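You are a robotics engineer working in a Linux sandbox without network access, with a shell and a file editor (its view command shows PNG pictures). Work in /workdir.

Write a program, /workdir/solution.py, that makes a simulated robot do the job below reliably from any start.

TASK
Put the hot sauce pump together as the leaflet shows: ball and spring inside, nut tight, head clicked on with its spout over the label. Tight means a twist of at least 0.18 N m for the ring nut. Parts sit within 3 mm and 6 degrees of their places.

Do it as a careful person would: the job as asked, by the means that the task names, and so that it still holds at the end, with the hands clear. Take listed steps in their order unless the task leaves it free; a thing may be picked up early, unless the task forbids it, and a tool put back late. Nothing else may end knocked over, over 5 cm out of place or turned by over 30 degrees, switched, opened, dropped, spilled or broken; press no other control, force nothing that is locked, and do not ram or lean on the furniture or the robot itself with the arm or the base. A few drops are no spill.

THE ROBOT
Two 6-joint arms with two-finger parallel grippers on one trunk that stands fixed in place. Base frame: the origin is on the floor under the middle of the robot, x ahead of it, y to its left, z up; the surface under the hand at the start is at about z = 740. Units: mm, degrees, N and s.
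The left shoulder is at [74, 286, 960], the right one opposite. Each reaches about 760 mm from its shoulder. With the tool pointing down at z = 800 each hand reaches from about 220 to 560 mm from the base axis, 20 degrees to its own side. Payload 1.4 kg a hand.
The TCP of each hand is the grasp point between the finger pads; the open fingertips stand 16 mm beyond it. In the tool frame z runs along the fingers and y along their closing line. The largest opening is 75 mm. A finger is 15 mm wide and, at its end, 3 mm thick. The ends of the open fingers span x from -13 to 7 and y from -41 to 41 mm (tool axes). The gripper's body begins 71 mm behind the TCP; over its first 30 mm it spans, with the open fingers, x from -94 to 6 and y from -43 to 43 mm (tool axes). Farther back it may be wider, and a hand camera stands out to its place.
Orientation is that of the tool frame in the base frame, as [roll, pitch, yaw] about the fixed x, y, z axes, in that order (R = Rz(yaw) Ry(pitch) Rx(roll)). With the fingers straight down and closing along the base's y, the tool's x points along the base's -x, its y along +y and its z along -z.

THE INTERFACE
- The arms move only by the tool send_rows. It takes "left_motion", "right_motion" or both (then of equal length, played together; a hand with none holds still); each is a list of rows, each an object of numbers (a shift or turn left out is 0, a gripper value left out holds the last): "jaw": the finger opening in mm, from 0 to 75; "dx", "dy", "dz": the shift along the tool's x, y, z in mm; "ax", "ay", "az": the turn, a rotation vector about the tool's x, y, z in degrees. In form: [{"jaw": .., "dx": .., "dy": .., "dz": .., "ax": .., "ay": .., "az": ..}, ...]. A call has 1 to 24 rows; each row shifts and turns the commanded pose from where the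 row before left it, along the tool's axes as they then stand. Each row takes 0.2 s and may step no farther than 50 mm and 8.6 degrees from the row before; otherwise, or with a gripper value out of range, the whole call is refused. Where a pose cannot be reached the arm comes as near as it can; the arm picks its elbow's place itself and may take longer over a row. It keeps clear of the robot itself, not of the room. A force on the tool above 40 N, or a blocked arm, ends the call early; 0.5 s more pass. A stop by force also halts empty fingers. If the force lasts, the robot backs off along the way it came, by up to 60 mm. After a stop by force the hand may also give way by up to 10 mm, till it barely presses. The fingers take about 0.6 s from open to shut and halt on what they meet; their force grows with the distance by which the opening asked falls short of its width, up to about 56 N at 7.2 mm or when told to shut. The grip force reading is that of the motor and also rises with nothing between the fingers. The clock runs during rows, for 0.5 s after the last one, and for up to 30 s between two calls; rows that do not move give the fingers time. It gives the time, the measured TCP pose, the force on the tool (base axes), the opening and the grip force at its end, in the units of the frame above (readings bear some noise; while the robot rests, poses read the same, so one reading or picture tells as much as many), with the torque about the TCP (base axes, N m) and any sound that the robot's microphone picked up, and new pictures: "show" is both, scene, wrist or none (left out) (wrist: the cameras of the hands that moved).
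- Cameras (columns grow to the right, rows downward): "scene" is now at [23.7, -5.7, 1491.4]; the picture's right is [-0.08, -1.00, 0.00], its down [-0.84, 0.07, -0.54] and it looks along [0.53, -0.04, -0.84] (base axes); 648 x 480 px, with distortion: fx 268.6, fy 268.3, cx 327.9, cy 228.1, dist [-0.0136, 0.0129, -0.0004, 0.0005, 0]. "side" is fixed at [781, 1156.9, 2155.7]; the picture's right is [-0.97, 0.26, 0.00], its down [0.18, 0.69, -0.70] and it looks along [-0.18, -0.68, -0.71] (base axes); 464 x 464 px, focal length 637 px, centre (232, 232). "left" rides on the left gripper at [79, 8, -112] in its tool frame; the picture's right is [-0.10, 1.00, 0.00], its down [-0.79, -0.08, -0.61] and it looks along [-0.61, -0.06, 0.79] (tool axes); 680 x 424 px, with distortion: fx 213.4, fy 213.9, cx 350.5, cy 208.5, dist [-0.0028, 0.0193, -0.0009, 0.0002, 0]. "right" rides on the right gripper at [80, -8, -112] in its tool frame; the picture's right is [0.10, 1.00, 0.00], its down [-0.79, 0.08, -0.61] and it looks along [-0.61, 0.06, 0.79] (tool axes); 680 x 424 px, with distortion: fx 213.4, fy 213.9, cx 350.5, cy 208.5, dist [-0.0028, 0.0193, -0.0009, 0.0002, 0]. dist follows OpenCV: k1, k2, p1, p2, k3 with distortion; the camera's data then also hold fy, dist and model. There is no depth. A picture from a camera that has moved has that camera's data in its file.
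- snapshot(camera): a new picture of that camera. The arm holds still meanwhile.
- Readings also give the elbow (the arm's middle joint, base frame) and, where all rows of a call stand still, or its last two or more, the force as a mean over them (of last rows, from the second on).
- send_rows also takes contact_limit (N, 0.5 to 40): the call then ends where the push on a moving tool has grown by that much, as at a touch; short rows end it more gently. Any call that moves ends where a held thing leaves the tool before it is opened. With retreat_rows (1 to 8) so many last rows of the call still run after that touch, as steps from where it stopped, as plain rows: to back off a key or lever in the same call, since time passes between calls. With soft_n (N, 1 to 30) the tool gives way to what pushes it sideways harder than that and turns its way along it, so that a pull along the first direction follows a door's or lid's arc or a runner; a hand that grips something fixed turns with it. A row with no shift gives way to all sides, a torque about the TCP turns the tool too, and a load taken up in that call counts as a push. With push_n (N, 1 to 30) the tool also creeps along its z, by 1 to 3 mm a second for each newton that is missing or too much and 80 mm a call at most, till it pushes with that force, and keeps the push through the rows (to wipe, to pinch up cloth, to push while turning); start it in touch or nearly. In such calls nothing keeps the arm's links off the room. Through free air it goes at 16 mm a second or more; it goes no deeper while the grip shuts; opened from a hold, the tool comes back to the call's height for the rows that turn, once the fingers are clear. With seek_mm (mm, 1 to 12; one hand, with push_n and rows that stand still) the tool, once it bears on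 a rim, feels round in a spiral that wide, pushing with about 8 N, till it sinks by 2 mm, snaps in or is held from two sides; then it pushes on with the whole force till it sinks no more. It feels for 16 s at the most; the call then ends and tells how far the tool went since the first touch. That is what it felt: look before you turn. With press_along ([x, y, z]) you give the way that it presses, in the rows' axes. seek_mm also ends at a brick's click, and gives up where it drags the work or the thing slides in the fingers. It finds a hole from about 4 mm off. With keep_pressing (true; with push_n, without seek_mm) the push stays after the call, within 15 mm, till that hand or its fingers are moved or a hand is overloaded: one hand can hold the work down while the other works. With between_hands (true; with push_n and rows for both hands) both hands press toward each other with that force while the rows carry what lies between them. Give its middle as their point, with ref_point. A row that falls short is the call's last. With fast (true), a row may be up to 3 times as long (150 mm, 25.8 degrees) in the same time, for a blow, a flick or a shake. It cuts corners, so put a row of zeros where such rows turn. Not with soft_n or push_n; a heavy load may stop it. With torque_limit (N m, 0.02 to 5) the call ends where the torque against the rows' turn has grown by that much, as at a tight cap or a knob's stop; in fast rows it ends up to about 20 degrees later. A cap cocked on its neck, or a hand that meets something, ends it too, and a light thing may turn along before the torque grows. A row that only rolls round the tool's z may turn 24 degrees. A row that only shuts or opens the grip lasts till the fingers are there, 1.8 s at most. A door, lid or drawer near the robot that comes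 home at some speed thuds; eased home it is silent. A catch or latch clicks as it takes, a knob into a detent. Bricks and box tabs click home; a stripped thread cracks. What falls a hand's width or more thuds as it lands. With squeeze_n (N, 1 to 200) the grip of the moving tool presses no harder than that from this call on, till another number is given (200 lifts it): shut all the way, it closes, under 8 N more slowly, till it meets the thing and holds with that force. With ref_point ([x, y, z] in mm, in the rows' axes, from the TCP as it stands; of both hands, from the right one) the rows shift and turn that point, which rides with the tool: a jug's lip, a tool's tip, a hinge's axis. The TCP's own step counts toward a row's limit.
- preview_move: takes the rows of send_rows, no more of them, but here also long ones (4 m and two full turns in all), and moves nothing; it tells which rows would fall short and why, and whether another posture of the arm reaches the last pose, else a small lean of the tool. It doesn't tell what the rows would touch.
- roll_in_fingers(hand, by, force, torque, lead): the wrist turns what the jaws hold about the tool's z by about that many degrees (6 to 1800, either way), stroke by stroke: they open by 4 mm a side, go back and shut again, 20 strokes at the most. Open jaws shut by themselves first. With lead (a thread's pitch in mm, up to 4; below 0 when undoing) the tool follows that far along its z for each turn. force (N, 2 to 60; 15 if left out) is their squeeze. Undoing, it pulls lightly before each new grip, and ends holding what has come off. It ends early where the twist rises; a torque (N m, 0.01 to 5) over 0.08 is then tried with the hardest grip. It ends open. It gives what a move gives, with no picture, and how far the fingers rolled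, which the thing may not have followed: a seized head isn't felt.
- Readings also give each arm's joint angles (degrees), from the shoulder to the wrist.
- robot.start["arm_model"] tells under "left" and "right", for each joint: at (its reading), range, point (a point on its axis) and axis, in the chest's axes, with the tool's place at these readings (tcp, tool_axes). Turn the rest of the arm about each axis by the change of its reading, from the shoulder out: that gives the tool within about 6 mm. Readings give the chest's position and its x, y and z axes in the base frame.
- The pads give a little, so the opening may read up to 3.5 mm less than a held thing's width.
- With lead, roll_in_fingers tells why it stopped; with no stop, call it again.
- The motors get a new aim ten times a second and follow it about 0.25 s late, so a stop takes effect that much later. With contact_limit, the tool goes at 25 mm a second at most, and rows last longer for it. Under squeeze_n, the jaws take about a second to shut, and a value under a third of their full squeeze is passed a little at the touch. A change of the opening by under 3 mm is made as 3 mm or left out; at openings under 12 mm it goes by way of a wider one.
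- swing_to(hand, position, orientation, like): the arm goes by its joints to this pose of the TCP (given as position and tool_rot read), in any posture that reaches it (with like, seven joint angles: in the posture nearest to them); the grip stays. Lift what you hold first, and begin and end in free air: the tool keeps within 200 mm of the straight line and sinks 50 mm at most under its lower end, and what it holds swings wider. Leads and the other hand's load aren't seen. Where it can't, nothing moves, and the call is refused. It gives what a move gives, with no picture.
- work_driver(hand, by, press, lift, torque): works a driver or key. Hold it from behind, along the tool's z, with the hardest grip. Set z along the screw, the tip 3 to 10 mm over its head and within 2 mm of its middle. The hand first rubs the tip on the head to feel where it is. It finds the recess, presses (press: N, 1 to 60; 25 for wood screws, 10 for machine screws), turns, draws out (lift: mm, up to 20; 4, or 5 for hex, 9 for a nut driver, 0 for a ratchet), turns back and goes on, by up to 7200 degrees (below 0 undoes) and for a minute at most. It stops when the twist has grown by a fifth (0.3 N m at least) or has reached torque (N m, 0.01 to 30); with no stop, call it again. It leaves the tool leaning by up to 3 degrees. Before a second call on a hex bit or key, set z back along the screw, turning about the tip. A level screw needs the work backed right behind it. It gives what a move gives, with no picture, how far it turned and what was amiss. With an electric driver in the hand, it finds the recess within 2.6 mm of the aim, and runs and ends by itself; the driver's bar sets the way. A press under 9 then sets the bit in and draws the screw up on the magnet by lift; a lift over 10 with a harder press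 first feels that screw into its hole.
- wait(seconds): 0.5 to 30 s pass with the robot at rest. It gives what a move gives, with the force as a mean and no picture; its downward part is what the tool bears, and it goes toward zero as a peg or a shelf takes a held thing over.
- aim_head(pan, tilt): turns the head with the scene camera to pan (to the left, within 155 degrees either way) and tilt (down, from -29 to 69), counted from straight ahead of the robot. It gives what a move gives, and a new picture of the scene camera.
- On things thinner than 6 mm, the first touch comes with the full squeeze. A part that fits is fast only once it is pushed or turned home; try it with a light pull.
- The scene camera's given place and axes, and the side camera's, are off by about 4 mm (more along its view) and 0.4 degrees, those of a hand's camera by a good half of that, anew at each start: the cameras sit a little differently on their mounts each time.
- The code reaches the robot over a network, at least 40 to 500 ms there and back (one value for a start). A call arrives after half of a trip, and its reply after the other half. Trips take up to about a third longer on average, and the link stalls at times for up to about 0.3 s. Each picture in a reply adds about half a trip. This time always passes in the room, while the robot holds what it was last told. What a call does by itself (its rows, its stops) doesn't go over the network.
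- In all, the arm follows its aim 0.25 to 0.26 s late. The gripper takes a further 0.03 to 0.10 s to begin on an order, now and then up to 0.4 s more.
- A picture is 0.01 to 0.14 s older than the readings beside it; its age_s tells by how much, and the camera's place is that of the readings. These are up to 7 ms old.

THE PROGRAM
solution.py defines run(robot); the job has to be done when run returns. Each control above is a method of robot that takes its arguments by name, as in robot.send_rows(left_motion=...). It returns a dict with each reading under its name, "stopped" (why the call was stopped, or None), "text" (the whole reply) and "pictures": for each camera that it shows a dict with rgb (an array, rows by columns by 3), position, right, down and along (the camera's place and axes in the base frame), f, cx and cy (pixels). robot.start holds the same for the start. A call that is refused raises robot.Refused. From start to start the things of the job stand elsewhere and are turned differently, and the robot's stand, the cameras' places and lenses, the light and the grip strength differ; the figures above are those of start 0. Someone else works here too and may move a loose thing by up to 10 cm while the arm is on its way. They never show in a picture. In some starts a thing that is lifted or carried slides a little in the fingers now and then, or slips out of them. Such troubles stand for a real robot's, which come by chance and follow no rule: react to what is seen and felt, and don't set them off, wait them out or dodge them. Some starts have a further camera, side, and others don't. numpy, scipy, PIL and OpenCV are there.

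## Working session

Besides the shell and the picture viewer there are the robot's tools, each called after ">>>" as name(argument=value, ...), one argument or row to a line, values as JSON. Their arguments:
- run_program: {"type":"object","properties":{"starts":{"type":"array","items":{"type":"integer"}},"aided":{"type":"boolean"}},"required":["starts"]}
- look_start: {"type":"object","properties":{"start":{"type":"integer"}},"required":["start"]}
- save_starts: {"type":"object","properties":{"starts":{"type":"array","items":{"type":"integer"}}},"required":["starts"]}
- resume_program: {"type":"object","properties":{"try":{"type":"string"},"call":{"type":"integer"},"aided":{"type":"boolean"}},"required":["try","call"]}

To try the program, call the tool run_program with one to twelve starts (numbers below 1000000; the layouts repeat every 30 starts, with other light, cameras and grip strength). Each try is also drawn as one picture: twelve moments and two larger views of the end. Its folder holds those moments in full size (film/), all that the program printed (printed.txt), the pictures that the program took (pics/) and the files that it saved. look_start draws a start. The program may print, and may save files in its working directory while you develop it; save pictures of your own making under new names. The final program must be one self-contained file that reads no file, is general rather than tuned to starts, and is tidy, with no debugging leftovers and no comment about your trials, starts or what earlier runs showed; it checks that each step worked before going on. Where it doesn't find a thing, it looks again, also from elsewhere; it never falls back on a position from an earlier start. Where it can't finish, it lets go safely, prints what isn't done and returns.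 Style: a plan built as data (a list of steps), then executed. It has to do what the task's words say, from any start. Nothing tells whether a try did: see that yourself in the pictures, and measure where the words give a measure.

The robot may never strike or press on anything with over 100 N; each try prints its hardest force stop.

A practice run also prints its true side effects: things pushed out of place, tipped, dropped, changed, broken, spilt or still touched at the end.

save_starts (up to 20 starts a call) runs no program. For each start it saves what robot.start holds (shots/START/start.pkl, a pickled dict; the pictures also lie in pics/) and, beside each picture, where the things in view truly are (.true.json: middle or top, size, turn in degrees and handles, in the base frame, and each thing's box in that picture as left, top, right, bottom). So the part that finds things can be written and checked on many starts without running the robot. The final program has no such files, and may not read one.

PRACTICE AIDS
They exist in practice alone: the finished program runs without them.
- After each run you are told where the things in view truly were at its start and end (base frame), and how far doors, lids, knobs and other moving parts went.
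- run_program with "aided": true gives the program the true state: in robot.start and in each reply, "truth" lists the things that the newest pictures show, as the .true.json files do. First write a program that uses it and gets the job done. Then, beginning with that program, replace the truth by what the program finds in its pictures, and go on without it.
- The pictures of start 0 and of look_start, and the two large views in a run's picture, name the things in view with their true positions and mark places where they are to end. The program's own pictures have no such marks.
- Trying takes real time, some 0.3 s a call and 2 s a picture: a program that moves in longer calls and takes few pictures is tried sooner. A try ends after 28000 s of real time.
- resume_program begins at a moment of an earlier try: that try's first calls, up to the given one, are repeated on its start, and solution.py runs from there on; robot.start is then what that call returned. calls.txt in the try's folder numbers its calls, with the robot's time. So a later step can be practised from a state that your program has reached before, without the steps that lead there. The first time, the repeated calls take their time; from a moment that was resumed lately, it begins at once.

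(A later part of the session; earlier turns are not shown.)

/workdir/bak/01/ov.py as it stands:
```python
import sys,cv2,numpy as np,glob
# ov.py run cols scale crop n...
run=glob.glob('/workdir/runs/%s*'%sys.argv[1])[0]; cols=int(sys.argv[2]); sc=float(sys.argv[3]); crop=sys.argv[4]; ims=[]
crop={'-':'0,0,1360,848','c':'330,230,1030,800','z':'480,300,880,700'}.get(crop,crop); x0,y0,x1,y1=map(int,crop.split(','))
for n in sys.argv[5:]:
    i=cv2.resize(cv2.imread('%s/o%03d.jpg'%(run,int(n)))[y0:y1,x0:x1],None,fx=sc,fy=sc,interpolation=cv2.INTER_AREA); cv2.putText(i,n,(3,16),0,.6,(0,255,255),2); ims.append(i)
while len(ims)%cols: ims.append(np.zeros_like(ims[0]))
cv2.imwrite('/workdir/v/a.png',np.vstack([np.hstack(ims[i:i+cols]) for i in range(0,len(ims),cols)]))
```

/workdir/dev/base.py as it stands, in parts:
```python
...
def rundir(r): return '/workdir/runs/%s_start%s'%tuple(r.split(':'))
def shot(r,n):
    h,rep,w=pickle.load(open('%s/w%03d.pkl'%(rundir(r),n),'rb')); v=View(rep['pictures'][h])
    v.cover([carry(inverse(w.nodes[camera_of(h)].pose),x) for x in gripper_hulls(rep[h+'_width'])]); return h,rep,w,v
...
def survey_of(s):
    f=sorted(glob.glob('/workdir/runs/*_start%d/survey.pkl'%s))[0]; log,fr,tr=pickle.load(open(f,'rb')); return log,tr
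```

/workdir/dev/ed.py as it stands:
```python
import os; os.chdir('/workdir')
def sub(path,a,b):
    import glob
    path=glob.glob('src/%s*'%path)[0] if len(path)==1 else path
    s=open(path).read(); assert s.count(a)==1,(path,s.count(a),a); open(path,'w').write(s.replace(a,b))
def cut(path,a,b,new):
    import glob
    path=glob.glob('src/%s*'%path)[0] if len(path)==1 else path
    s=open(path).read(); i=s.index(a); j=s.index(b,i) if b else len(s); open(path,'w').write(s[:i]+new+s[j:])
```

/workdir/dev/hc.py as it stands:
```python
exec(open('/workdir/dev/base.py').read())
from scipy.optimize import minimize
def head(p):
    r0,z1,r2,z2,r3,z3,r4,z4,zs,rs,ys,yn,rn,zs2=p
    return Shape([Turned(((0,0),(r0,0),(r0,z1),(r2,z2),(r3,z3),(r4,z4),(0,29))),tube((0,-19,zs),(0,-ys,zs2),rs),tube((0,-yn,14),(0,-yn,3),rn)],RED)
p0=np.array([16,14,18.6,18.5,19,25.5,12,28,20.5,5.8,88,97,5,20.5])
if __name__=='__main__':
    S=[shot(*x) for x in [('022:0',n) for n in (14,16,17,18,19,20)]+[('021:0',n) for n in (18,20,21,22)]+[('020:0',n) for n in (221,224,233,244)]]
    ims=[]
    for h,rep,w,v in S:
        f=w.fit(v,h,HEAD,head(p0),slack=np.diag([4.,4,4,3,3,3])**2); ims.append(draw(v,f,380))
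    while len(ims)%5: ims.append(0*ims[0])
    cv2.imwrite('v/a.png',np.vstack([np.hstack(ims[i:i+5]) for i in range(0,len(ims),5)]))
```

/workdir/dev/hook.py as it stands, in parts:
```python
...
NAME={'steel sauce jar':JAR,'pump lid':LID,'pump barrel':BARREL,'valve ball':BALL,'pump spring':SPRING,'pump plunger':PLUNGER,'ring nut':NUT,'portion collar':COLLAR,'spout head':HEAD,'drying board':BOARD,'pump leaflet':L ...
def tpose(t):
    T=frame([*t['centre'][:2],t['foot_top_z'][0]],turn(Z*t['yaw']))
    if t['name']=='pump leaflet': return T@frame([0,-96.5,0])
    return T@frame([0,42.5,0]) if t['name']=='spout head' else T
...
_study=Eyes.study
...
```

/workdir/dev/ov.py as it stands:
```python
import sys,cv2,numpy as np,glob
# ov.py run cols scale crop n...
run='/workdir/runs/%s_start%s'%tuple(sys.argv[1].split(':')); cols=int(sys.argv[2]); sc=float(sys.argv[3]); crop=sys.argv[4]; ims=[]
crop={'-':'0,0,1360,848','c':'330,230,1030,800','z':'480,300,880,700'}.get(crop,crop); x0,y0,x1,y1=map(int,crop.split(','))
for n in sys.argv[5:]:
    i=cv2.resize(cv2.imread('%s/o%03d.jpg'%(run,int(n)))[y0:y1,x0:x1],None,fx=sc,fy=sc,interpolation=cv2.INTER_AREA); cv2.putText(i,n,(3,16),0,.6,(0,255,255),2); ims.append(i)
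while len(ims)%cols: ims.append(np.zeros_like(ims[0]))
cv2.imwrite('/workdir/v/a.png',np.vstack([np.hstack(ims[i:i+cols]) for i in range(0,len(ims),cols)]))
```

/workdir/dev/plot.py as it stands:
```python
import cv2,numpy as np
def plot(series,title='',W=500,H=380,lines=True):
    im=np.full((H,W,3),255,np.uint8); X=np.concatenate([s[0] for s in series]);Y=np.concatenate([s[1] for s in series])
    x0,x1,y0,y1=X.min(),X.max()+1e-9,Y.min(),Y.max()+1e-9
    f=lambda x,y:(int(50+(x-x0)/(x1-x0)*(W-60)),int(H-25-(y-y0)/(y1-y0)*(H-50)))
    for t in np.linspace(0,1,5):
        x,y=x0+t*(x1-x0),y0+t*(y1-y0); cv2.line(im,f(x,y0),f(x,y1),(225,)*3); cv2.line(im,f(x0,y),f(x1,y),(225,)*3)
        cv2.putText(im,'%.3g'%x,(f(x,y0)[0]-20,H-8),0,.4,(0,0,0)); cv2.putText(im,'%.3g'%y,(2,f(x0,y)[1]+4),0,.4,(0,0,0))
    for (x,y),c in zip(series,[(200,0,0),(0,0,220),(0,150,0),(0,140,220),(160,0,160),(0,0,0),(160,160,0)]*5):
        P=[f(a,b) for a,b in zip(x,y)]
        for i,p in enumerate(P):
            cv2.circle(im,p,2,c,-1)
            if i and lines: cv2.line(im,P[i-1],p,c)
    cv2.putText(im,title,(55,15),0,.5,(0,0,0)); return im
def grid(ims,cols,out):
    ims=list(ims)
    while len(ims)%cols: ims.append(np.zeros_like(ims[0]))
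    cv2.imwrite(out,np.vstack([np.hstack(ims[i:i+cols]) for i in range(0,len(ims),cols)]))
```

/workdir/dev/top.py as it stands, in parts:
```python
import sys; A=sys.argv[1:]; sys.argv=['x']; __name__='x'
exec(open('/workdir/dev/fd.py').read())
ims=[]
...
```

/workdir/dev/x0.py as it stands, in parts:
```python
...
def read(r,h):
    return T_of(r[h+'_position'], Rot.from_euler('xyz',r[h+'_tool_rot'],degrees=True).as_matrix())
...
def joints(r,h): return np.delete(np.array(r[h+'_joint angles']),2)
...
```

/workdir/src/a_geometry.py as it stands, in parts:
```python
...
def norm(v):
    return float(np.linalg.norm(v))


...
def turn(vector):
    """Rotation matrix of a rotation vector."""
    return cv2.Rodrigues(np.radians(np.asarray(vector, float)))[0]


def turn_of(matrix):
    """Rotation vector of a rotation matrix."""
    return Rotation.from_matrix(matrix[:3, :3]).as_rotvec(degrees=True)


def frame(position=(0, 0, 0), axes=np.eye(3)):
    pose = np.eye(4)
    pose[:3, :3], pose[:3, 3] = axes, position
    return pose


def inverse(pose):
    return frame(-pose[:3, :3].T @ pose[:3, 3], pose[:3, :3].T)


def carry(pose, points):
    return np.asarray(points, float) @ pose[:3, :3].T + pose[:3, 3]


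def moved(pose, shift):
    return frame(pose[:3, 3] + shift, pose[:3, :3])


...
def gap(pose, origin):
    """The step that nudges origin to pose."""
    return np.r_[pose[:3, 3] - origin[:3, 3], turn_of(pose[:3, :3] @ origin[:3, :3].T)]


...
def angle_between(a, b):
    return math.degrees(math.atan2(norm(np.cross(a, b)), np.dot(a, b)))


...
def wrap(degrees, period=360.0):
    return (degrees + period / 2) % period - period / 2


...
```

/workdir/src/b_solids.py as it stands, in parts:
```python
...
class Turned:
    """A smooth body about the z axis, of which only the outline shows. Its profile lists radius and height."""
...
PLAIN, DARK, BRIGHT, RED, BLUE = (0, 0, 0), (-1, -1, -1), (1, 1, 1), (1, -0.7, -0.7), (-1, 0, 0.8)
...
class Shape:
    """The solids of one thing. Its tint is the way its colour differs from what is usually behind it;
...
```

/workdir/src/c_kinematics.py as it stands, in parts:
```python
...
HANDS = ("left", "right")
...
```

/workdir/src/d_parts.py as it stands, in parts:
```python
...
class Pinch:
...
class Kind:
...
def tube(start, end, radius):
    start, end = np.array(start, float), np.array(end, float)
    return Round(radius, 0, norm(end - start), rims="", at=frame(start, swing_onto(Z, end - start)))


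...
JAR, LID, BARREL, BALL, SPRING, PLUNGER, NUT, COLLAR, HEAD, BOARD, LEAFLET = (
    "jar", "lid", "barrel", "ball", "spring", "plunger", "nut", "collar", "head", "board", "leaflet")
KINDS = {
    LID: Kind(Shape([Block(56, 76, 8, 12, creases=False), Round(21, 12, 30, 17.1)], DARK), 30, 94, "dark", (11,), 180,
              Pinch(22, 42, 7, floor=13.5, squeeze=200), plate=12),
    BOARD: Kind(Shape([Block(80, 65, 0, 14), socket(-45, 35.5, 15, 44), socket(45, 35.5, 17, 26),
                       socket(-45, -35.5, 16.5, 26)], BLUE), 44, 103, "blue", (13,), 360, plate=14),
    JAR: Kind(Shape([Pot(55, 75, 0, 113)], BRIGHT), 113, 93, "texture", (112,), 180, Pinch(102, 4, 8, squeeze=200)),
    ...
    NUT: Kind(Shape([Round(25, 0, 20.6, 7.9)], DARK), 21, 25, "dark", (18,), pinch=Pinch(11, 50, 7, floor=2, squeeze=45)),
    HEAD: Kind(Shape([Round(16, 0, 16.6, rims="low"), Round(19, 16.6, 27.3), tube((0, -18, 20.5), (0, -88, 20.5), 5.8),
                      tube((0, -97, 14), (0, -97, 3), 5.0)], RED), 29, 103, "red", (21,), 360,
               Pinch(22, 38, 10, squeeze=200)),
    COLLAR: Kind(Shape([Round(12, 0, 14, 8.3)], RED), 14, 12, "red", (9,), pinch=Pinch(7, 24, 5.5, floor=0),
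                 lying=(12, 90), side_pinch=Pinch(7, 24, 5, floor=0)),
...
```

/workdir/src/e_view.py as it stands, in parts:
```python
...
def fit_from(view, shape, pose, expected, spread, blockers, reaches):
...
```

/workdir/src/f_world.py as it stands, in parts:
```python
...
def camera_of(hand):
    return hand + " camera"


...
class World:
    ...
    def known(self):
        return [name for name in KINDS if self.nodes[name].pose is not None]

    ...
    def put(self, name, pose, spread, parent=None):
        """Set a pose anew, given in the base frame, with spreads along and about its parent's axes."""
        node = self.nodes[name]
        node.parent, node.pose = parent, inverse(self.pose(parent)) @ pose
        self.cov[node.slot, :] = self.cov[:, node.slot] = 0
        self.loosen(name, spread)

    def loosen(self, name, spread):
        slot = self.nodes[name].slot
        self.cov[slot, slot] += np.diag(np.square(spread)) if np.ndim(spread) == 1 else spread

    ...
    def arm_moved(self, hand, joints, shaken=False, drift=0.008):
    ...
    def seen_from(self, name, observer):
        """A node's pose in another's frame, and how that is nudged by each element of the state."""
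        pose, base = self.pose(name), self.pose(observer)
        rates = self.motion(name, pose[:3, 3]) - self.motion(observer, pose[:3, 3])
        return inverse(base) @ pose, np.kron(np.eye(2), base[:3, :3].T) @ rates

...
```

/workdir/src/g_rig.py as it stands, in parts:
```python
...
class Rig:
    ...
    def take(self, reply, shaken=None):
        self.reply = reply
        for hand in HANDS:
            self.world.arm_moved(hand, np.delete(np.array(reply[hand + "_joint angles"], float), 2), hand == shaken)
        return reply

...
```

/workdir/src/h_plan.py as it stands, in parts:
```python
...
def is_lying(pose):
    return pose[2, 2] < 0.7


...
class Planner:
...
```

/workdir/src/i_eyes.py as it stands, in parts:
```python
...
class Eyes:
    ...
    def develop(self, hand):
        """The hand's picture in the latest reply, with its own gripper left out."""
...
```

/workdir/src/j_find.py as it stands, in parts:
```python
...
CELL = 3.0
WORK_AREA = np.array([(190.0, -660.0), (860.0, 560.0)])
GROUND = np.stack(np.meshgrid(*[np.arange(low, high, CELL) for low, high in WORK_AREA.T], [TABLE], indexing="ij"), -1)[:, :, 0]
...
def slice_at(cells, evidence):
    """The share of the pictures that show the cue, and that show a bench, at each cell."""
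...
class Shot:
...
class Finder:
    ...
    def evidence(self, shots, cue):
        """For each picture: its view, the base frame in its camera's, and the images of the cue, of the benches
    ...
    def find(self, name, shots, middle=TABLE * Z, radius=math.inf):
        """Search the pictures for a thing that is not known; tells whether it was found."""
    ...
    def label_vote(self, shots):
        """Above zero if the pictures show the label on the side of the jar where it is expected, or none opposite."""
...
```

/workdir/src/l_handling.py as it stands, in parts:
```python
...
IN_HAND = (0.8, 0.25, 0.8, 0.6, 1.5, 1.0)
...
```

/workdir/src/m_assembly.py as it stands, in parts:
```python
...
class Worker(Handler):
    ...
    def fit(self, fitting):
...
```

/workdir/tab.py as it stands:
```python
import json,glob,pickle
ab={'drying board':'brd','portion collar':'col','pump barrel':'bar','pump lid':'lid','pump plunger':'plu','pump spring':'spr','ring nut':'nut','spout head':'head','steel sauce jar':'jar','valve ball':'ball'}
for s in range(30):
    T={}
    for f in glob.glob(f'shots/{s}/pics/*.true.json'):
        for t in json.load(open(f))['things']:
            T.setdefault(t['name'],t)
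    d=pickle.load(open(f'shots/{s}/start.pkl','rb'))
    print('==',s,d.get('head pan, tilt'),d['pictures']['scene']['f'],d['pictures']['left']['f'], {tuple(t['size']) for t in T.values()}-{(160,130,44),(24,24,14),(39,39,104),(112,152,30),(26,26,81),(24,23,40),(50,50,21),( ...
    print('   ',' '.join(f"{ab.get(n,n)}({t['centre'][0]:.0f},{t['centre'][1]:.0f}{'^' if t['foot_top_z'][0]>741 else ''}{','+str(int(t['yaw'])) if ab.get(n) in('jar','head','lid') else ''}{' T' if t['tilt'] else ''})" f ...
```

View /workdir/v/a.png

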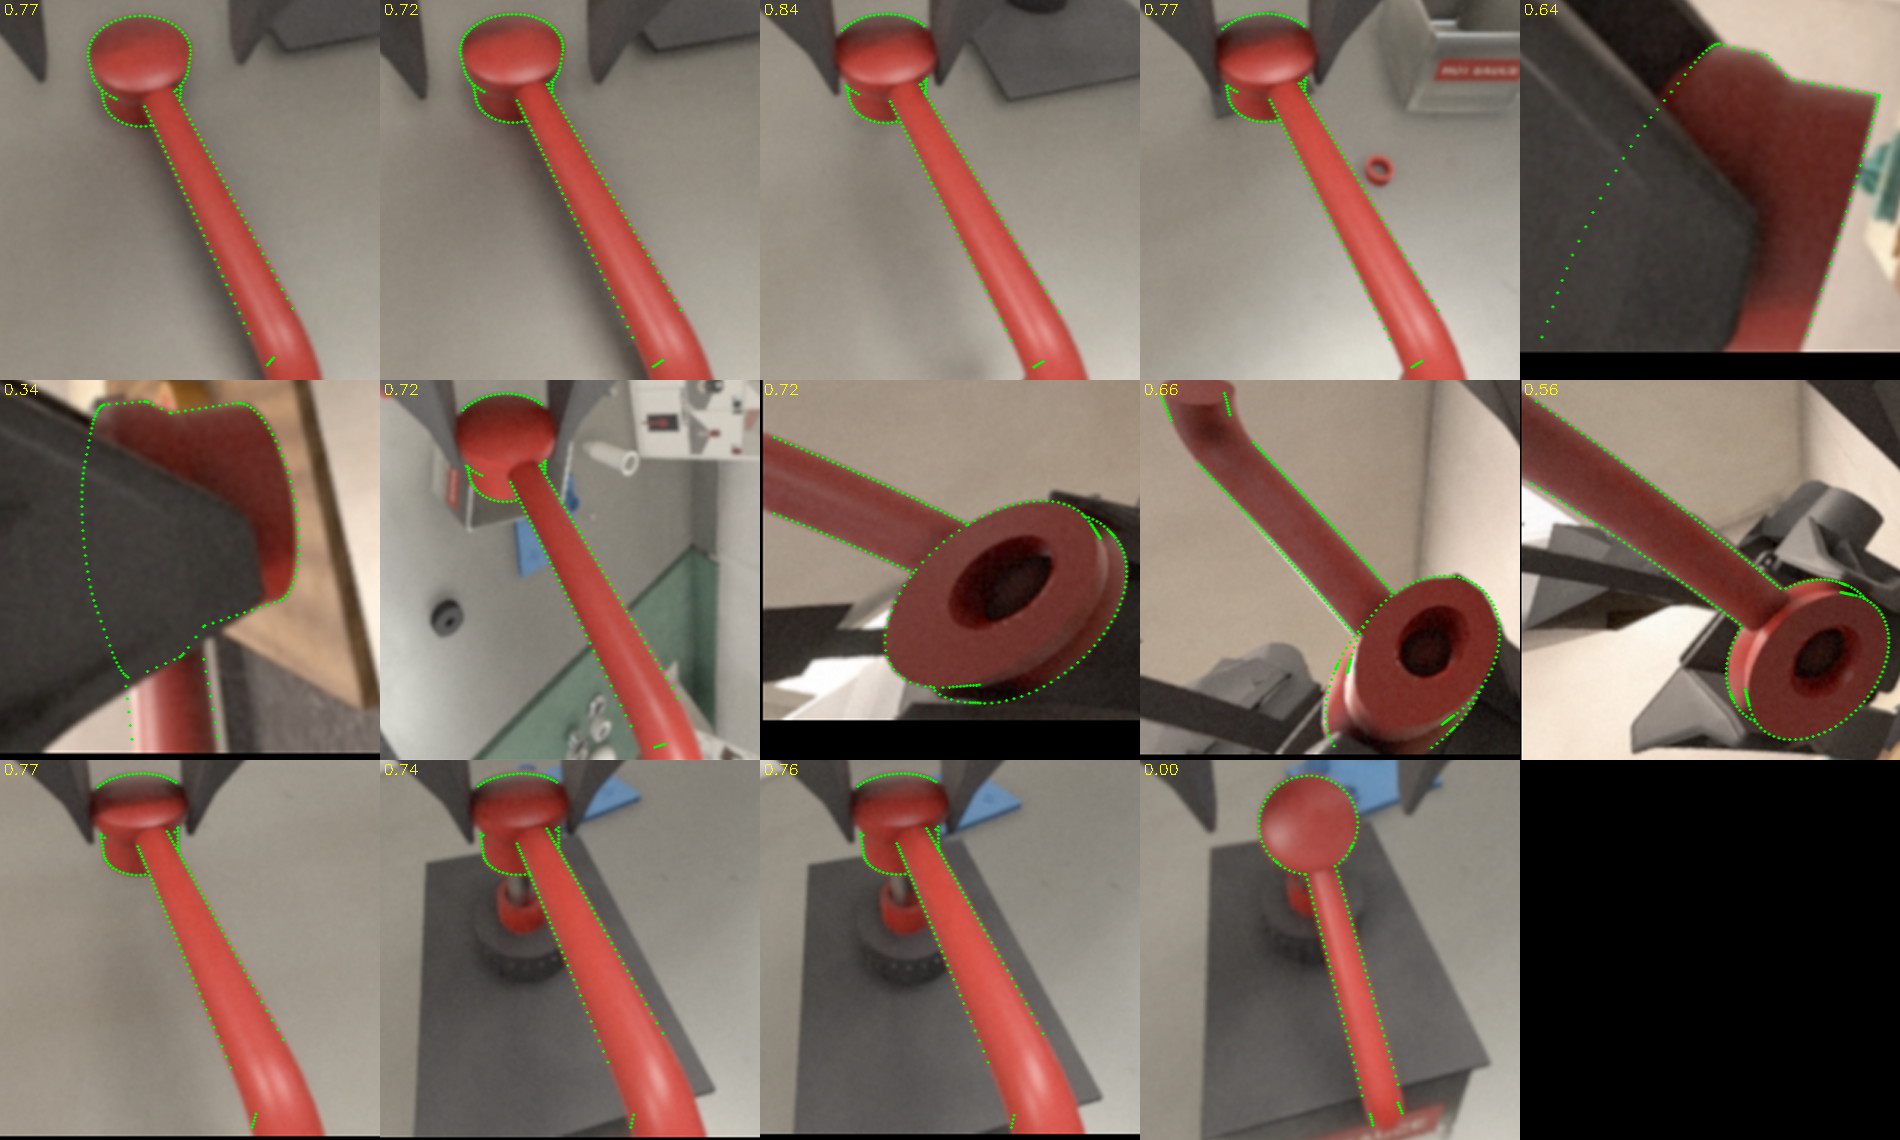

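```bash
cd /workdir && cat > dev/hc2.py <<'E'
exec(open('/workdir/dev/hc.py').read().split("if __name__")[0])
import re
L=[('022:0',n) for n in (13,14,16,17,18,19)]+[('021:0',n) for n in (18,20,21,22)]+[('020:0',n) for n in (192,195,217,219,220,221,222,224,233)]
for r in sorted(glob.glob('runs/01[5-9]*')+['runs/020_start4']):
    if not os.path.exists(r+'/out.txt'): continue
    ns=[int(m[1]) for m in re.finditer(r'pic (\d+) .*head 0\.[6-9]',open(r+'/out.txt').read())]
    L+=[(r[5:8]+':'+r.split('start')[1],n) for n in ns[::max(1,len(ns)//3)][:3]]
D=[]
for r,n in L:
    try: h,rep,w,v=shot(r,n)
    except Exception as e: print(r,n,e); continue
    f=w.fit(v,h,HEAD,head(p0),slack=np.diag([4.,4,4,3,3,3])**2); E,rates=w.seen_from(HEAD,camera_of(h))
    if f.score<.5 or norm(E[:3,3])>260: continue
    t=.4 if w.nodes[HEAD].parent is None else 2
    D.append([v,f.pose,E,np.diag([5.,5,5,t,t,t])**2+np.pad(np.outer(E[:3,2],E[:3,2])*16,((3,0),(3,0))),(r,n)])
print(len(D))
def total(p):
    return np.mean([fit_from(v,head(p),P,E,S,(),[1.4,1,1]).score for v,P,E,S,_ in D])
p=p0.copy(); best=total(p); print(best); steps=np.array([.15,.8,.2,.6,0,.4,1.5,.3,.4,.1,0,1,.2,.4])
for it in range(7):
    for i in np.nonzero(steps)[0]:
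        for s in (1,-1):
            q=p.copy(); q[i]+=s*steps[i]*(1 if it<4 else .5); t=total(q)
            if t>best+2e-4: best,p=t,q; break
    for d in D: d[1]=fit_from(d[0],head(p),d[1],d[2],d[3],(),[1.4,1,1]).pose
    best=total(p); print(it,best,p.tolist(),flush=True)
E
time python dev/hc2.py
```

```text
17
0.7339892366724343
0 0.7741446549094585 [15.85, 13.2, 18.400000000000002, 19.1, 19.0, 25.5, 12.0, 28.3, 20.1, 5.8999999999999995, 88.0, 98.0, 5.0, 20.9]
1 0.786460417204172 [15.7, 13.2, 18.200000000000003, 19.1, 19.0, 25.5, 12.0, 28.3, 19.700000000000003, 5.8999999999999995, 88.0, 99.0, 5.0, 21.299999999999997]
2 0.7917082357465964 [15.7, 13.2, 18.200000000000003, 19.1, 19.0, 25.5, 12.0, 28.3, 19.700000000000003, 5.8999999999999995, 88.0, 100.0, 5.0, 21.299999999999997]
3 0.7927201196045316 [15.7, 13.2, 18.200000000000003, 19.1, 19.0, 25.5, 12.0, 28.3, 19.700000000000003, 5.8999999999999995, 88.0, 101.0, 4.8, 21.299999999999997]
4 0.7939524957037859 [15.7, 13.2, 18.200000000000003, 19.400000000000002, 19.0, 25.5, 12.0, 28.3, 19.500000000000004, 5.949999999999999, 88.0, 101.0, 4.8, 21.299999999999997]
5 0.7966797609036272 [15.774999999999999, 13.2, 18.300000000000004, 19.400000000000002, 19.0, 25.5, 12.0, 28.3, 19.500000000000004, 5.949999999999999, 88.0, 101.0, 4.8, 21.299999999999997]
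6 0.7964611032265949 [15.774999999999999, 13.2, 18.300000000000004, 19.400000000000002, 19.0, 25.5, 12.0, 28.3, 19.500000000000004, 5.949999999999999, 88.0, 101.0, 4.8, 21.099999999999998]
real	0m49.036s
user	0m48.968s
sys	0m0.180s
```

```bash
cd /workdir && cat > dev/hc3.py <<'E'
exec(open('/workdir/dev/hc.py').read().split("if __name__")[0])
class R: 
    def width(s,h): return s.reply[h+'_width']
old=KINDS[HEAD].shape
p1=np.array([15.8,13.2,18.3,19.4,19,25.5,12,28.3,19.5,5.95,88,101,4.8,21.2]); p2=np.array([16,13.5,18.5,19.4,19.1,25.5,12,28.3,19.5,6,88,100,5,21.5])
for tag,shape in (('old',old),('p0',head(p0)),('p1',head(p1)),('p2',head(p2))):
    KINDS[HEAD].shape=shape; h,rep,w,v=shot('020:0',217); print(tag); w.loosen(HEAD,(3,3,0,0,0,2))
    e=Eyes.__new__(Eyes); e.rig=R(); e.world=w; e.finger_fits=dict.fromkeys(HANDS,4); e.open_view={}
    for n in range(217,236):
        h,rep,w2,v=shot('020:0',n)
        if n==221:
            pose,tool=w.pose(HEAD),w.pose(h); off=carry(inverse(tool)@pose,22*Z)[1]; print('off',off); w.put(HEAD,moved(pose,-off*tool[:3,1]),IN_HAND,h)
        e.rig.reply=rep; w.arm_moved(h,w2.joints[h],True); sc=_study(e,h,PLUNGER)
        L=inverse(w.pose(LID))@w.pose(HEAD)
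        if n in (220,221,222,224,232,233,235): print('  ',n,'%.2f'%sc[HEAD],(inverse(w.pose(h))@w.pose(HEAD))[:3,3],L[:3,3] if n>223 else '',turn_of(L@frame(axes=turn(180*Z))) if n>223 else '')
E
python dev/hc3.py; echo truth 232: 2.9 2.8 81, 233: 2.0 2.4 81, 235: 1.1 2.0 81 yaw 4
```

```text
old
   220 0.62 [ 3.47 -0.66 28.08]  
off -0.6969202525480394
   221 0.70 [ 2.98 -0.12 28.43]  
   222 0.61 [ 3.12 -0.18 28.5 ]  
   224 0.58 [ 3.52 -0.2  28.57] [ 0.59  2.34 79.94] [ 1.53 -0.9   4.05]
   232 0.59 [ 3.88 -0.31 28.22] [ 2.19  0.99 78.93] [ 0.19 -0.19  4.15]
   233 0.61 [ 3.93 -0.32 28.18] [ 1.95  1.01 78.07] [ 0.31 -0.22  4.26]
   235 0.60 [ 3.85 -0.33 28.22] [ 1.12  0.14 77.57] [0.15 0.15 4.35]
p0
   220 0.73 [ 3.17 -0.47 26.09]  
off -0.5246814546949597
   221 0.77 [ 3.19 -0.01 26.06]  
   222 0.76 [ 3.28 -0.05 26.04]  
   224 0.74 [ 3.46 -0.01 26.12] [ 0.8   2.94 82.1 ] [1.8  0.21 4.02]
   232 0.76 [ 3.7  -0.   25.75] [ 2.57  1.68 81.29] [0.5  1.19 4.18]
   233 0.76 [ 3.74  0.01 25.76] [ 2.35  1.67 80.4 ] [0.74 1.08 4.24]
   235 0.76 [ 3.75  0.02 25.66] [ 1.57  0.93 80.01] [0.45 1.47 4.38]
p1
   220 0.85 [ 4.78 -0.36 23.86]  
off -0.49423222537826517
   221 0.88 [ 5.03  0.14 23.42]  
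   222 0.85 [ 5.25  0.13 23.22]  
   224 0.79 [ 5.16  0.16 23.61] [ 1.08  5.09 83.84] [ 0.3  -1.05  4.12]
   232 0.80 [ 5.08  0.13 23.78] [ 2.8   3.52 82.61] [-0.99 -0.18  4.26]
   233 0.80 [ 5.08  0.13 23.79] [ 2.57  3.48 81.74] [-0.78 -0.26  4.32]
   235 0.81 [ 5.06  0.13 23.77] [ 1.79  2.73 81.29] [-1.04  0.14  4.46]
p2
   220 0.86 [ 4.38 -0.39 24.34]  
off -0.5293107985773694
   221 0.89 [ 4.58  0.12 23.94]  
   222 0.85 [ 4.75  0.1  23.83]  
   224 0.78 [ 4.67  0.13 24.21] [ 0.99  4.44 83.49] [ 0.08 -1.04  4.12]
   232 0.80 [ 4.56  0.08 24.42] [ 2.68  2.8  82.19] [-1.29 -0.15  4.29]
   233 0.79 [ 4.55  0.09 24.43] [ 2.47  2.76 81.33] [-1.11 -0.23  4.37]
   235 0.80 [ 4.55  0.1  24.41] [ 1.69  2.01 80.87] [-1.32  0.14  4.49]
truth 232: 2.9 2.8 81, 233: 2.0 2.4 81, 235: 1.1 2.0 81 yaw 4
```

```bash
cd /workdir && python dev/ov.py 020:4 4 0.34 - 2 3 4 5 8 9 10 11 21 22 23 29; python tab.py 2>/dev/null | head -40
```

```text
== 0 [-4.7, 57.6] 268.6 213.4 set() 740.0
    brd(536,-291) col(360,44) bar(659,-187) lid(542,109,-93) plu(664,-69) spr(558,-310^) nut(320,-330) head(432,227,-85) jar(456,-98,-112)
== 1 [7.5, 60.5] 338.5 213.4 set() 740.0
    brd(470,-180) col(446,368) bar(550,-292) lid(330,175,68) plu(435,-34) spr(341,-180) nut(336,7) head(575,380,-68) jar(563,145,80) ball(554,13)
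== 2 [-4.3, 59.4] 339.8 213.4 set() 740.0
    brd(345,-229) col(386,54) bar(259,-193) lid(374,-48,-86) plu(353,-395) spr(416,-194^) nut(533,-423) head(556,259,-15) jar(568,6,32) ball(349,-268^)
== 3 [-8.1, 56.4] 256.9 213.4 set() 740.0
    brd(535,-305) col(396,183) bar(578,-446) lid(500,93,85) plu(574,-293^) spr(657,-277) nut(366,-368) head(542,258,-180) jar(403,-108,-74) ball(405,-226)
== 4 [-5.4, 55.9] 288.4 213.4 set() 740.0
    brd(470,-280) col(506,-52) bar(603,16) lid(429,75,-80) plu(399,-29) spr(592,-144) nut(423,-511) head(583,296,8) jar(346,-123,90) ball(354,-239)
== 5 [-3.7, 58.1] 269.8 213.4 set() 740.0
    brd(480,-280) col(523,303) bar(480,-322^) lid(628,-61,172) plu(626,-217) spr(400,-416) nut(484,-471) head(540,152,-35) jar(409,-84,-115) ball(560,-410)
== 6 [8.2, 52.8] 306.9 213.4 set() 740.0
    brd(520,-180) col(573,351) bar(429,-224) lid(581,166,-156) plu(405,-86) spr(511,-274) nut(637,-176) head(498,352,173) jar(538,-7,-92) ball(553,-314)
== 7 [-3.1, 51.7] 298.7 213.4 set() 740.0
    brd(488,-212) col(453,198) bar(406,-117) lid(704,198,98) plu(448,-349) spr(520,-505) nut(652,-505) head(544,154,17) jar(633,-53,-175) ball(433,-51)
== 8 [-12.1, 60.7] 310.5 213.4 set() 740.0
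    brd(536,-402) col(665,-15) bar(527,-306) lid(337,84,-110) plu(588,-277) spr(410,-469) nut(448,-231) head(633,103,-66) jar(437,-117,-90) ball(558,-584)
== 9 None 663.0 213.4 {(420.0, 193.0, 265.0)} 740.0
    brd(470,-330) col(386,-103) bar(360,-136) pump leaflet(719,-160) lid(411,2,-81) plu(566,-375) spr(337,-259) nut(469,-484) head(614,141,77) jar(505,-163,-100) ball(436,-538)
== 10 [-13.0, 59.5] 336.9 213.4 set() 733.0
    brd(467,-291) col(416,-28) bar(406,-483) lid(431,203,-14) plu(399,-147 T) spr(339,-31) nut(246,-229) head(604,109,70) jar(554,-85,-168) ball(568,-345)
== 11 [-21.2, 58.9] 325.3 213.4 set() 740.0
    brd(576,-344) col(348,-167) bar(362,-37) lid(500,65,-112) plu(606,-146) spr(629,-304^) nut(396,-519) head(443,233,76) jar(489,-141,17) ball(392,-359)
== 12 [-0.4, 60.2] 296.0 213.4 set() 740.0
    brd(378,-246) col(566,185) bar(409,-346) lid(448,127,85) plu(598,-43) spr(292,-155 T) nut(632,-127) head(518,294,-167) jar(470,-50,-98) ball(545,-386)
== 13 [-10.4, 59.9] 274.9 213.4 set() 740.0
    brd(539,-333) col(309,55) bar(471,-561) lid(496,37,-76) plu(352,-451) spr(392,-484) nut(311,-227) head(579,241,-87) jar(477,-133,101) ball(539,-297^)
== 14 [-5.7, 61.3] 306.2 213.4 set() 736.0
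    brd(473,-239) col(386,307) bar(555,-391) lid(345,133,-38) plu(380,-180) spr(452,-353 T) nut(610,-35) head(558,275,8) jar(472,-49,-92) ball(390,-399)
== 15 [9.4, 48.7] 311.8 213.4 set() 740.0
    brd(493,-163) col(475,383) bar(433,-79) lid(498,282,-91) plu(364,-93) spr(451,-181^) nut(399,-319) head(330,198,-4) jar(554,117,-124)
== 16 [-12.3, 63.0] 323.6 213.4 set() 740.0
    brd(395,-268) col(378,-101) bar(387,-275^) lid(251,128,-169) plu(474,-411) spr(361,-153 T) nut(601,-218) head(498,198,86) jar(545,-61,-127) ball(533,-462)
== 17 [-11.1, 60.1] 282.2 213.4 set() 740.0
    brd(610,-217) col(445,161) bar(483,-387) lid(594,153,-101) plu(394,-113) spr(596,-224^) nut(388,-199) head(313,-13,-29) jar(511,-22,-3) ball(533,-375)
== 18 None 663.0 213.4 set() 740.0
    brd(470,-330) col(489,151) bar(611,-76) lid(621,99,163) plu(358,-403) spr(354,-67) nut(266,-358) head(439,244,96) jar(471,-140,-89) ball(552,-395)
== 19 [-9.9, 62.1] 259.6 213.4 set() 740.0
    brd(470,-280) col(343,32) bar(346,-160) lid(571,221,179) plu(392,-438) spr(465,-419) nut(218,-191) head(598,-40,8) jar(462,-58,-95) ball(439,-467)
```

View /workdir/v/a.png

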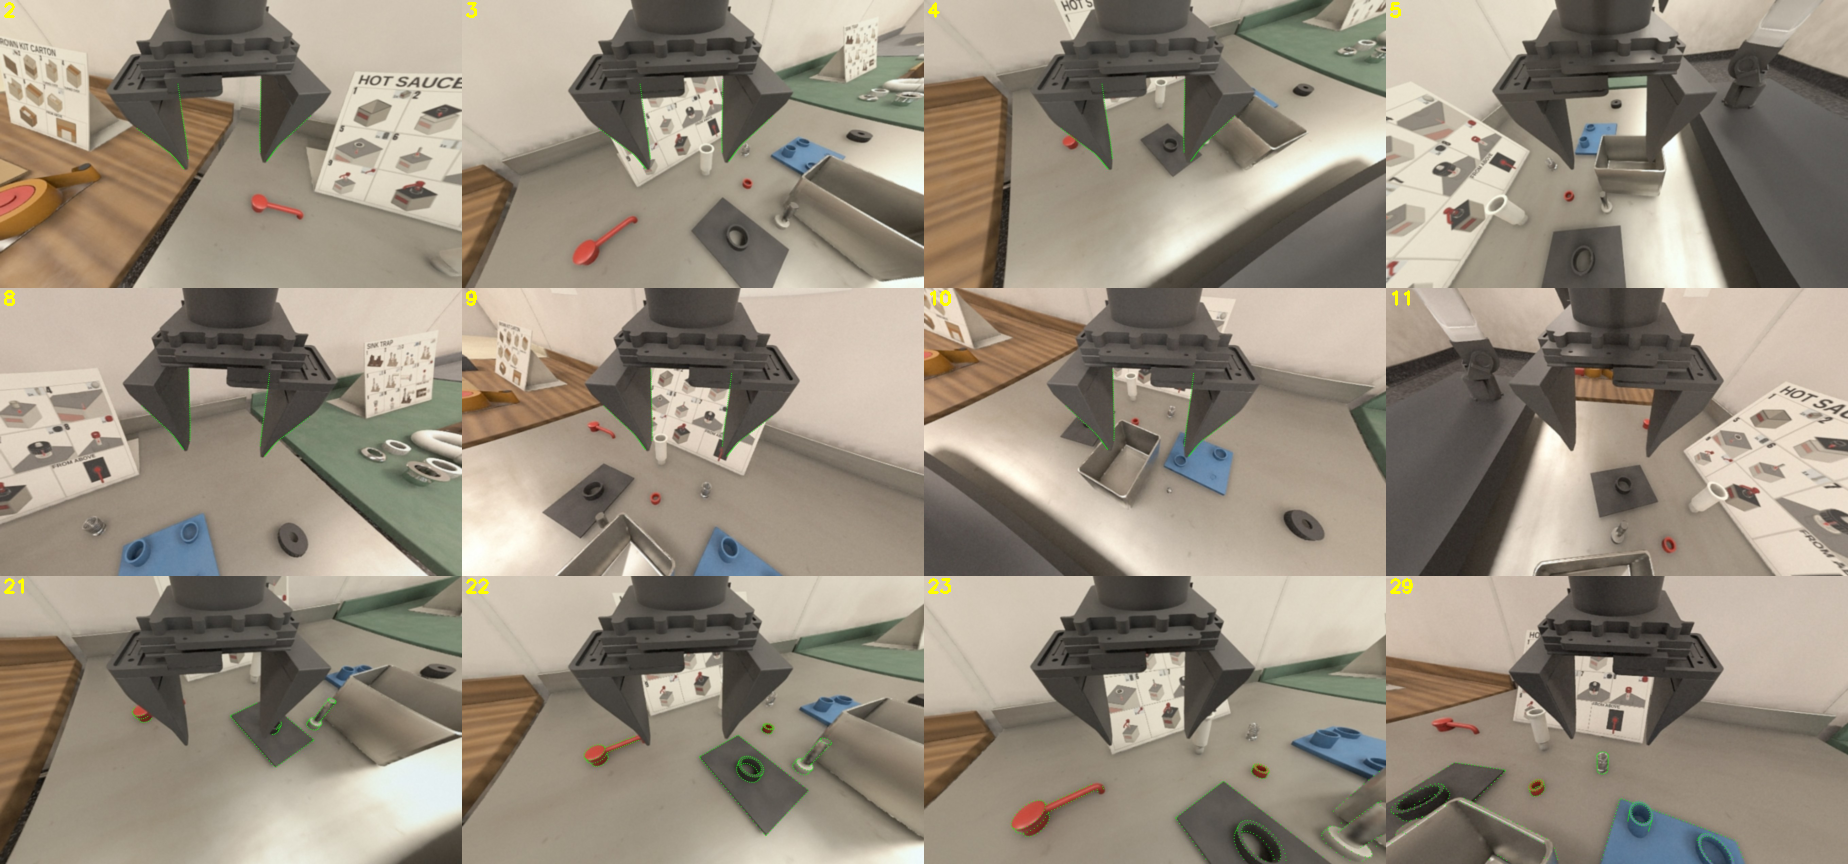

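```bash
cd /workdir && python - <<'E'
exec(open('/workdir/dev/ed.py').read())
cut('d',"    HEAD: Kind(","    COLLAR: Kind(",'''    HEAD: Kind(Shape([Turned(((0, 0), (16, 0), (16, 13.5), (18.5, 19.4), (19.1, 25.5), (12, 28.3), (0, 29))),
                      tube((0, -19, 19.5), (0, -88, 21.5), 6), tube((0, -100, 14), (0, -100, 3), 5)], RED),
               29, 105, "red", (21,), 360, Pinch(22, 38, 10, squeeze=200)),
''')
E
cat > dev/fd.py <<'E'
exec(open('/workdir/dev/base.py').read())
class FakeRobot:
    Refused=Exception
    def __init__(s,st): s.start=st
def truth_of(s):
    log,tr=survey_of(s); return log,{NAME.get(k,k):v for k,v in tr.items()}
def aligned(W,tr):
    ns=[n for n in (LID,BOARD,JAR,NUT,HEAD,COLLAR) if n in W.known() and n in tr and norm(W.pose(n)[:2,3]-tpose(tr[n])[:2,3])<40]
    a=np.array([W.pose(n)[:3,3] for n in ns]); b=np.array([tpose(tr[n])[:3,3] for n in ns]); p,q=a-a.mean(0),b-b.mean(0)
    R=turn(Z*math.degrees(math.atan2(np.cross(p,q)[:,2].sum(),(p*q).sum()))); return frame(b.mean(0)-R@a.mean(0),R)
def err(W,n,t,A):
    T=A@W.pose(n); 
    if t['tilt']: return carry(T,Z*KINDS[n].height/2)[:2]-t['centre'][:2],angle_between(T[:3,2],Z)-t['tilt']
    g=gap(T,tpose(t)); return g[:3],(wrap(g[5],KINDS[n].symmetry) if KINDS[n].symmetry else angle_between(T[:3,2],Z))
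def load(s):
    if ':' in str(s):
        P=[pickle.load(open('%s/w%03d.pkl'%(rundir(s),n),'rb')) for n in range(1,13)]; tr={}
        for h,rep,_ in P: tr.update({NAME.get(t['name'],t['name']):t for t in rep.get('truth',[])})
        w=Worker.__new__(Worker); w.world=P[0][2]; w.rig=Rig.__new__(Rig); w.rig.world=w.world; e=w.eyes=Eyes.__new__(Eyes); e.rig,e.world,e.finger_fits,e.open_view=w.rig,w.world,dict.fromkeys(HANDS,0),{}
        w.planner=Planner(w.world); log=[None]+[p[:2] for p in P]
    else: log,tr=truth_of(int(s)); w=Worker(FakeRobot(log[0]))
    shots=[]
    for h,r in log[1:]:
        w.rig.take(r); shots.append(Shot(h,w.world.joints[h],w.eyes.develop(h)))
    return w,shots,tr
if __name__=='__main__':
  V=[a[1:] for a in sys.argv if a[0]=='-']
  for s in [a for a in sys.argv[1:] if a[0]!='-']:
    w,shots,tr=load(s); F=Finder(w.world); t0=time.time(); rep={}
    def report(n,g,t):
        A=aligned(w.world,tr) if len(w.world.known())>2 else np.eye(4)
        rep[n]=' '.join('[%s%.2f %.2f%s]'%('*' if n in tr and norm(carry(A@x[1].pose(n),Z*KINDS[n].height/2)[:2]-(tr[n]['centre'][:2] if n!=HEAD else tpose(tr[n])[:2,3]))<20 else '',x[2],x[0],'L'*int(is_lying(x[1].pose(n)))) for x in t)
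    F.report=report; ts={}
    for n in KINDS: t=time.time(); F.find(n,shots); ts[n]=time.time()-t
    A=aligned(w.world,tr)
    for n in KINDS:
        if n not in tr: continue
        if n in w.world.known():
            e,a=err(w.world,n,tr[n],A); bad=norm(e)>(7 if n!=LEAFLET else 25) or abs(a)>6
        else: e,a,bad='NOT FOUND',0,True
        if bad or n in V or 'v' in V: print(s,'!!' if bad else '  ',n,np.round(e) if bad and n in w.world.known() else e if bad else '','%.1f'%a if bad else '',rep.get(n,''),flush=True)
    v=F.label_vote(shots)*(1 if abs(wrap(gap(w.world.pose(JAR),tpose(tr[JAR]))[5]))<90 else -1)
    if v<.15: print(s,'   label vote %.2f'%v)
E
cat > dev/fall.sh <<'E'
cd /workdir; S=${S:-"0 1 2 3 4 5 6 7 8 9 10 11 12 13 14 15 020:4 020:0"}; echo $S | tr ' ' '\n' | OMP_NUM_THREADS=1 xargs -P2 -I{} python dev/fd.py {} "$@" > v/f.txt 2>&1; sort -s -k1,1V v/f.txt | cut -c1-${W:-170}
E
time bash dev/fall.sh -barrel
```

```text
0    barrel   [*0.48 0.63] [0.33 0.11] [0.40 0.15L] [0.40 0.23L] [0.40 0.17L]
1    barrel   [*0.66 0.74] [0.44 0.17L] [0.44 0.18L] [0.44 0.19L]
2    barrel   [*0.65 0.71] [0.42 0.16] [0.44 0.18L] [0.44 0.17L] [0.42 0.35L]
3 !! barrel [ 6. -6. -0.] 0.5 [*0.65 0.75] [0.50 0.20L] [0.48 0.25L] [0.43 0.23L]
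4 !! barrel NOT FOUND 0.0 [0.33 0.17] [0.30 0.15] [0.29 0.10] [0.29 0.12] [0.41 0.21L] [0.41 0.20L] [0.40 0.24L]
4    label vote 0.13
5    barrel   [*0.69 0.80] [0.49 0.18] [0.45 0.24L] [0.45 0.23L] [0.45 0.24L]
6    barrel   [*0.66 0.68] [0.47 0.20L] [0.46 0.17L] [0.46 0.37L]
7    barrel   [*0.54 0.79] [0.46 0.25] [0.46 0.25] [0.46 0.22] [0.62 0.37L] [0.62 0.32L] [0.61 0.35L]
7 !! spring [-14.  10.  12.] 90.0 [*0.64 0.57] [0.51 0.23] [0.51 0.15] [0.49 0.30] [*0.80 0.50L] [*0.80 0.46L] [*0.67 0.26L]
8    barrel   [*0.54 0.72] [0.40 0.19] [0.36 0.17] [0.40 0.24L] [0.40 0.27L] [0.40 0.27L]
9    barrel   [*0.50 0.75] [0.33 0.10] [0.59 0.22L] [0.58 0.21L] [0.56 0.20L]
10    barrel   [*0.53 0.67] [0.66 0.20L] [0.64 0.21L]
11    barrel   [*0.61 0.78] [0.40 0.12L] [0.40 0.25L] [0.40 0.15L]
12    barrel   [*0.62 0.73] [0.44 0.19] [0.42 0.16] [0.42 0.24L] [0.42 0.23L] [0.40 0.19L]
13    barrel   [*0.73 0.62] [0.63 0.17L] [0.63 0.20L] [0.61 0.21L]
14    barrel   [*0.63 0.72] [0.66 0.29L] [0.64 0.27L] [0.63 0.30L]
14 !! spring [1. 9.] 0.0 [*0.46 0.29] [0.43 0.29] [0.42 0.24] [0.42 0.23] [*0.75 0.43L] [*0.75 0.42L] [*0.68 0.25L]
15    barrel   [*0.58 0.80] [0.54 0.18L] [0.54 0.24L] [0.54 0.23L]
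020:0    barrel   [*0.50 0.65] [0.40 0.19L] [0.39 0.19L] [0.39 0.17L]
020:4 !! barrel NOT FOUND 0.0 [0.32 0.17] [0.30 0.14] [0.28 0.12] [0.28 0.12] [0.41 0.17L] [0.41 0.21L] [0.39 0.26L]
020:4    label vote 0.13
real	2m9.510s
user	4m13.747s
sys	0m3.375s
```

```bash
cd /workdir && cat > dev/sv.py <<'E'
exec(open('/workdir/dev/fd.py').read().split("if __name__")[0])
s,name=sys.argv[1:3]; w,shots,tr=load(s); F=Finder(w.world)
for n in KINDS:
    if n==name: break
    F.find(n,shots)
ev=F.evidence(shots,KINDS[name].cue); A=inverse(aligned(w.world,tr)); p=carry(A,tpose(tr[name])[:3,3]); ims=[]
for z in map(float,sys.argv[3:]):
    sl=slice_at(GROUND+z*Z,ev); im=cv2.cvtColor((255*sl[...,0]).astype(np.uint8),8); im[...,0]=255*sl[...,1]
    c=((p[:2]-WORK_AREA[0])/CELL).astype(int); cv2.circle(im,(int(c[1]),int(c[0])),14,(0,255,0),1); ims.append(cv2.resize(im[::-1,::-1],None,fx=2,fy=2))
while len(ims)%2: ims.append(0*ims[0])
cv2.imwrite('v/a.png',np.vstack([np.hstack(ims[i:i+2]) for i in range(0,len(ims),2)]))
E
python dev/sv.py 020:4 barrel 10 40 70 102.5
```

```text
(no output)
```

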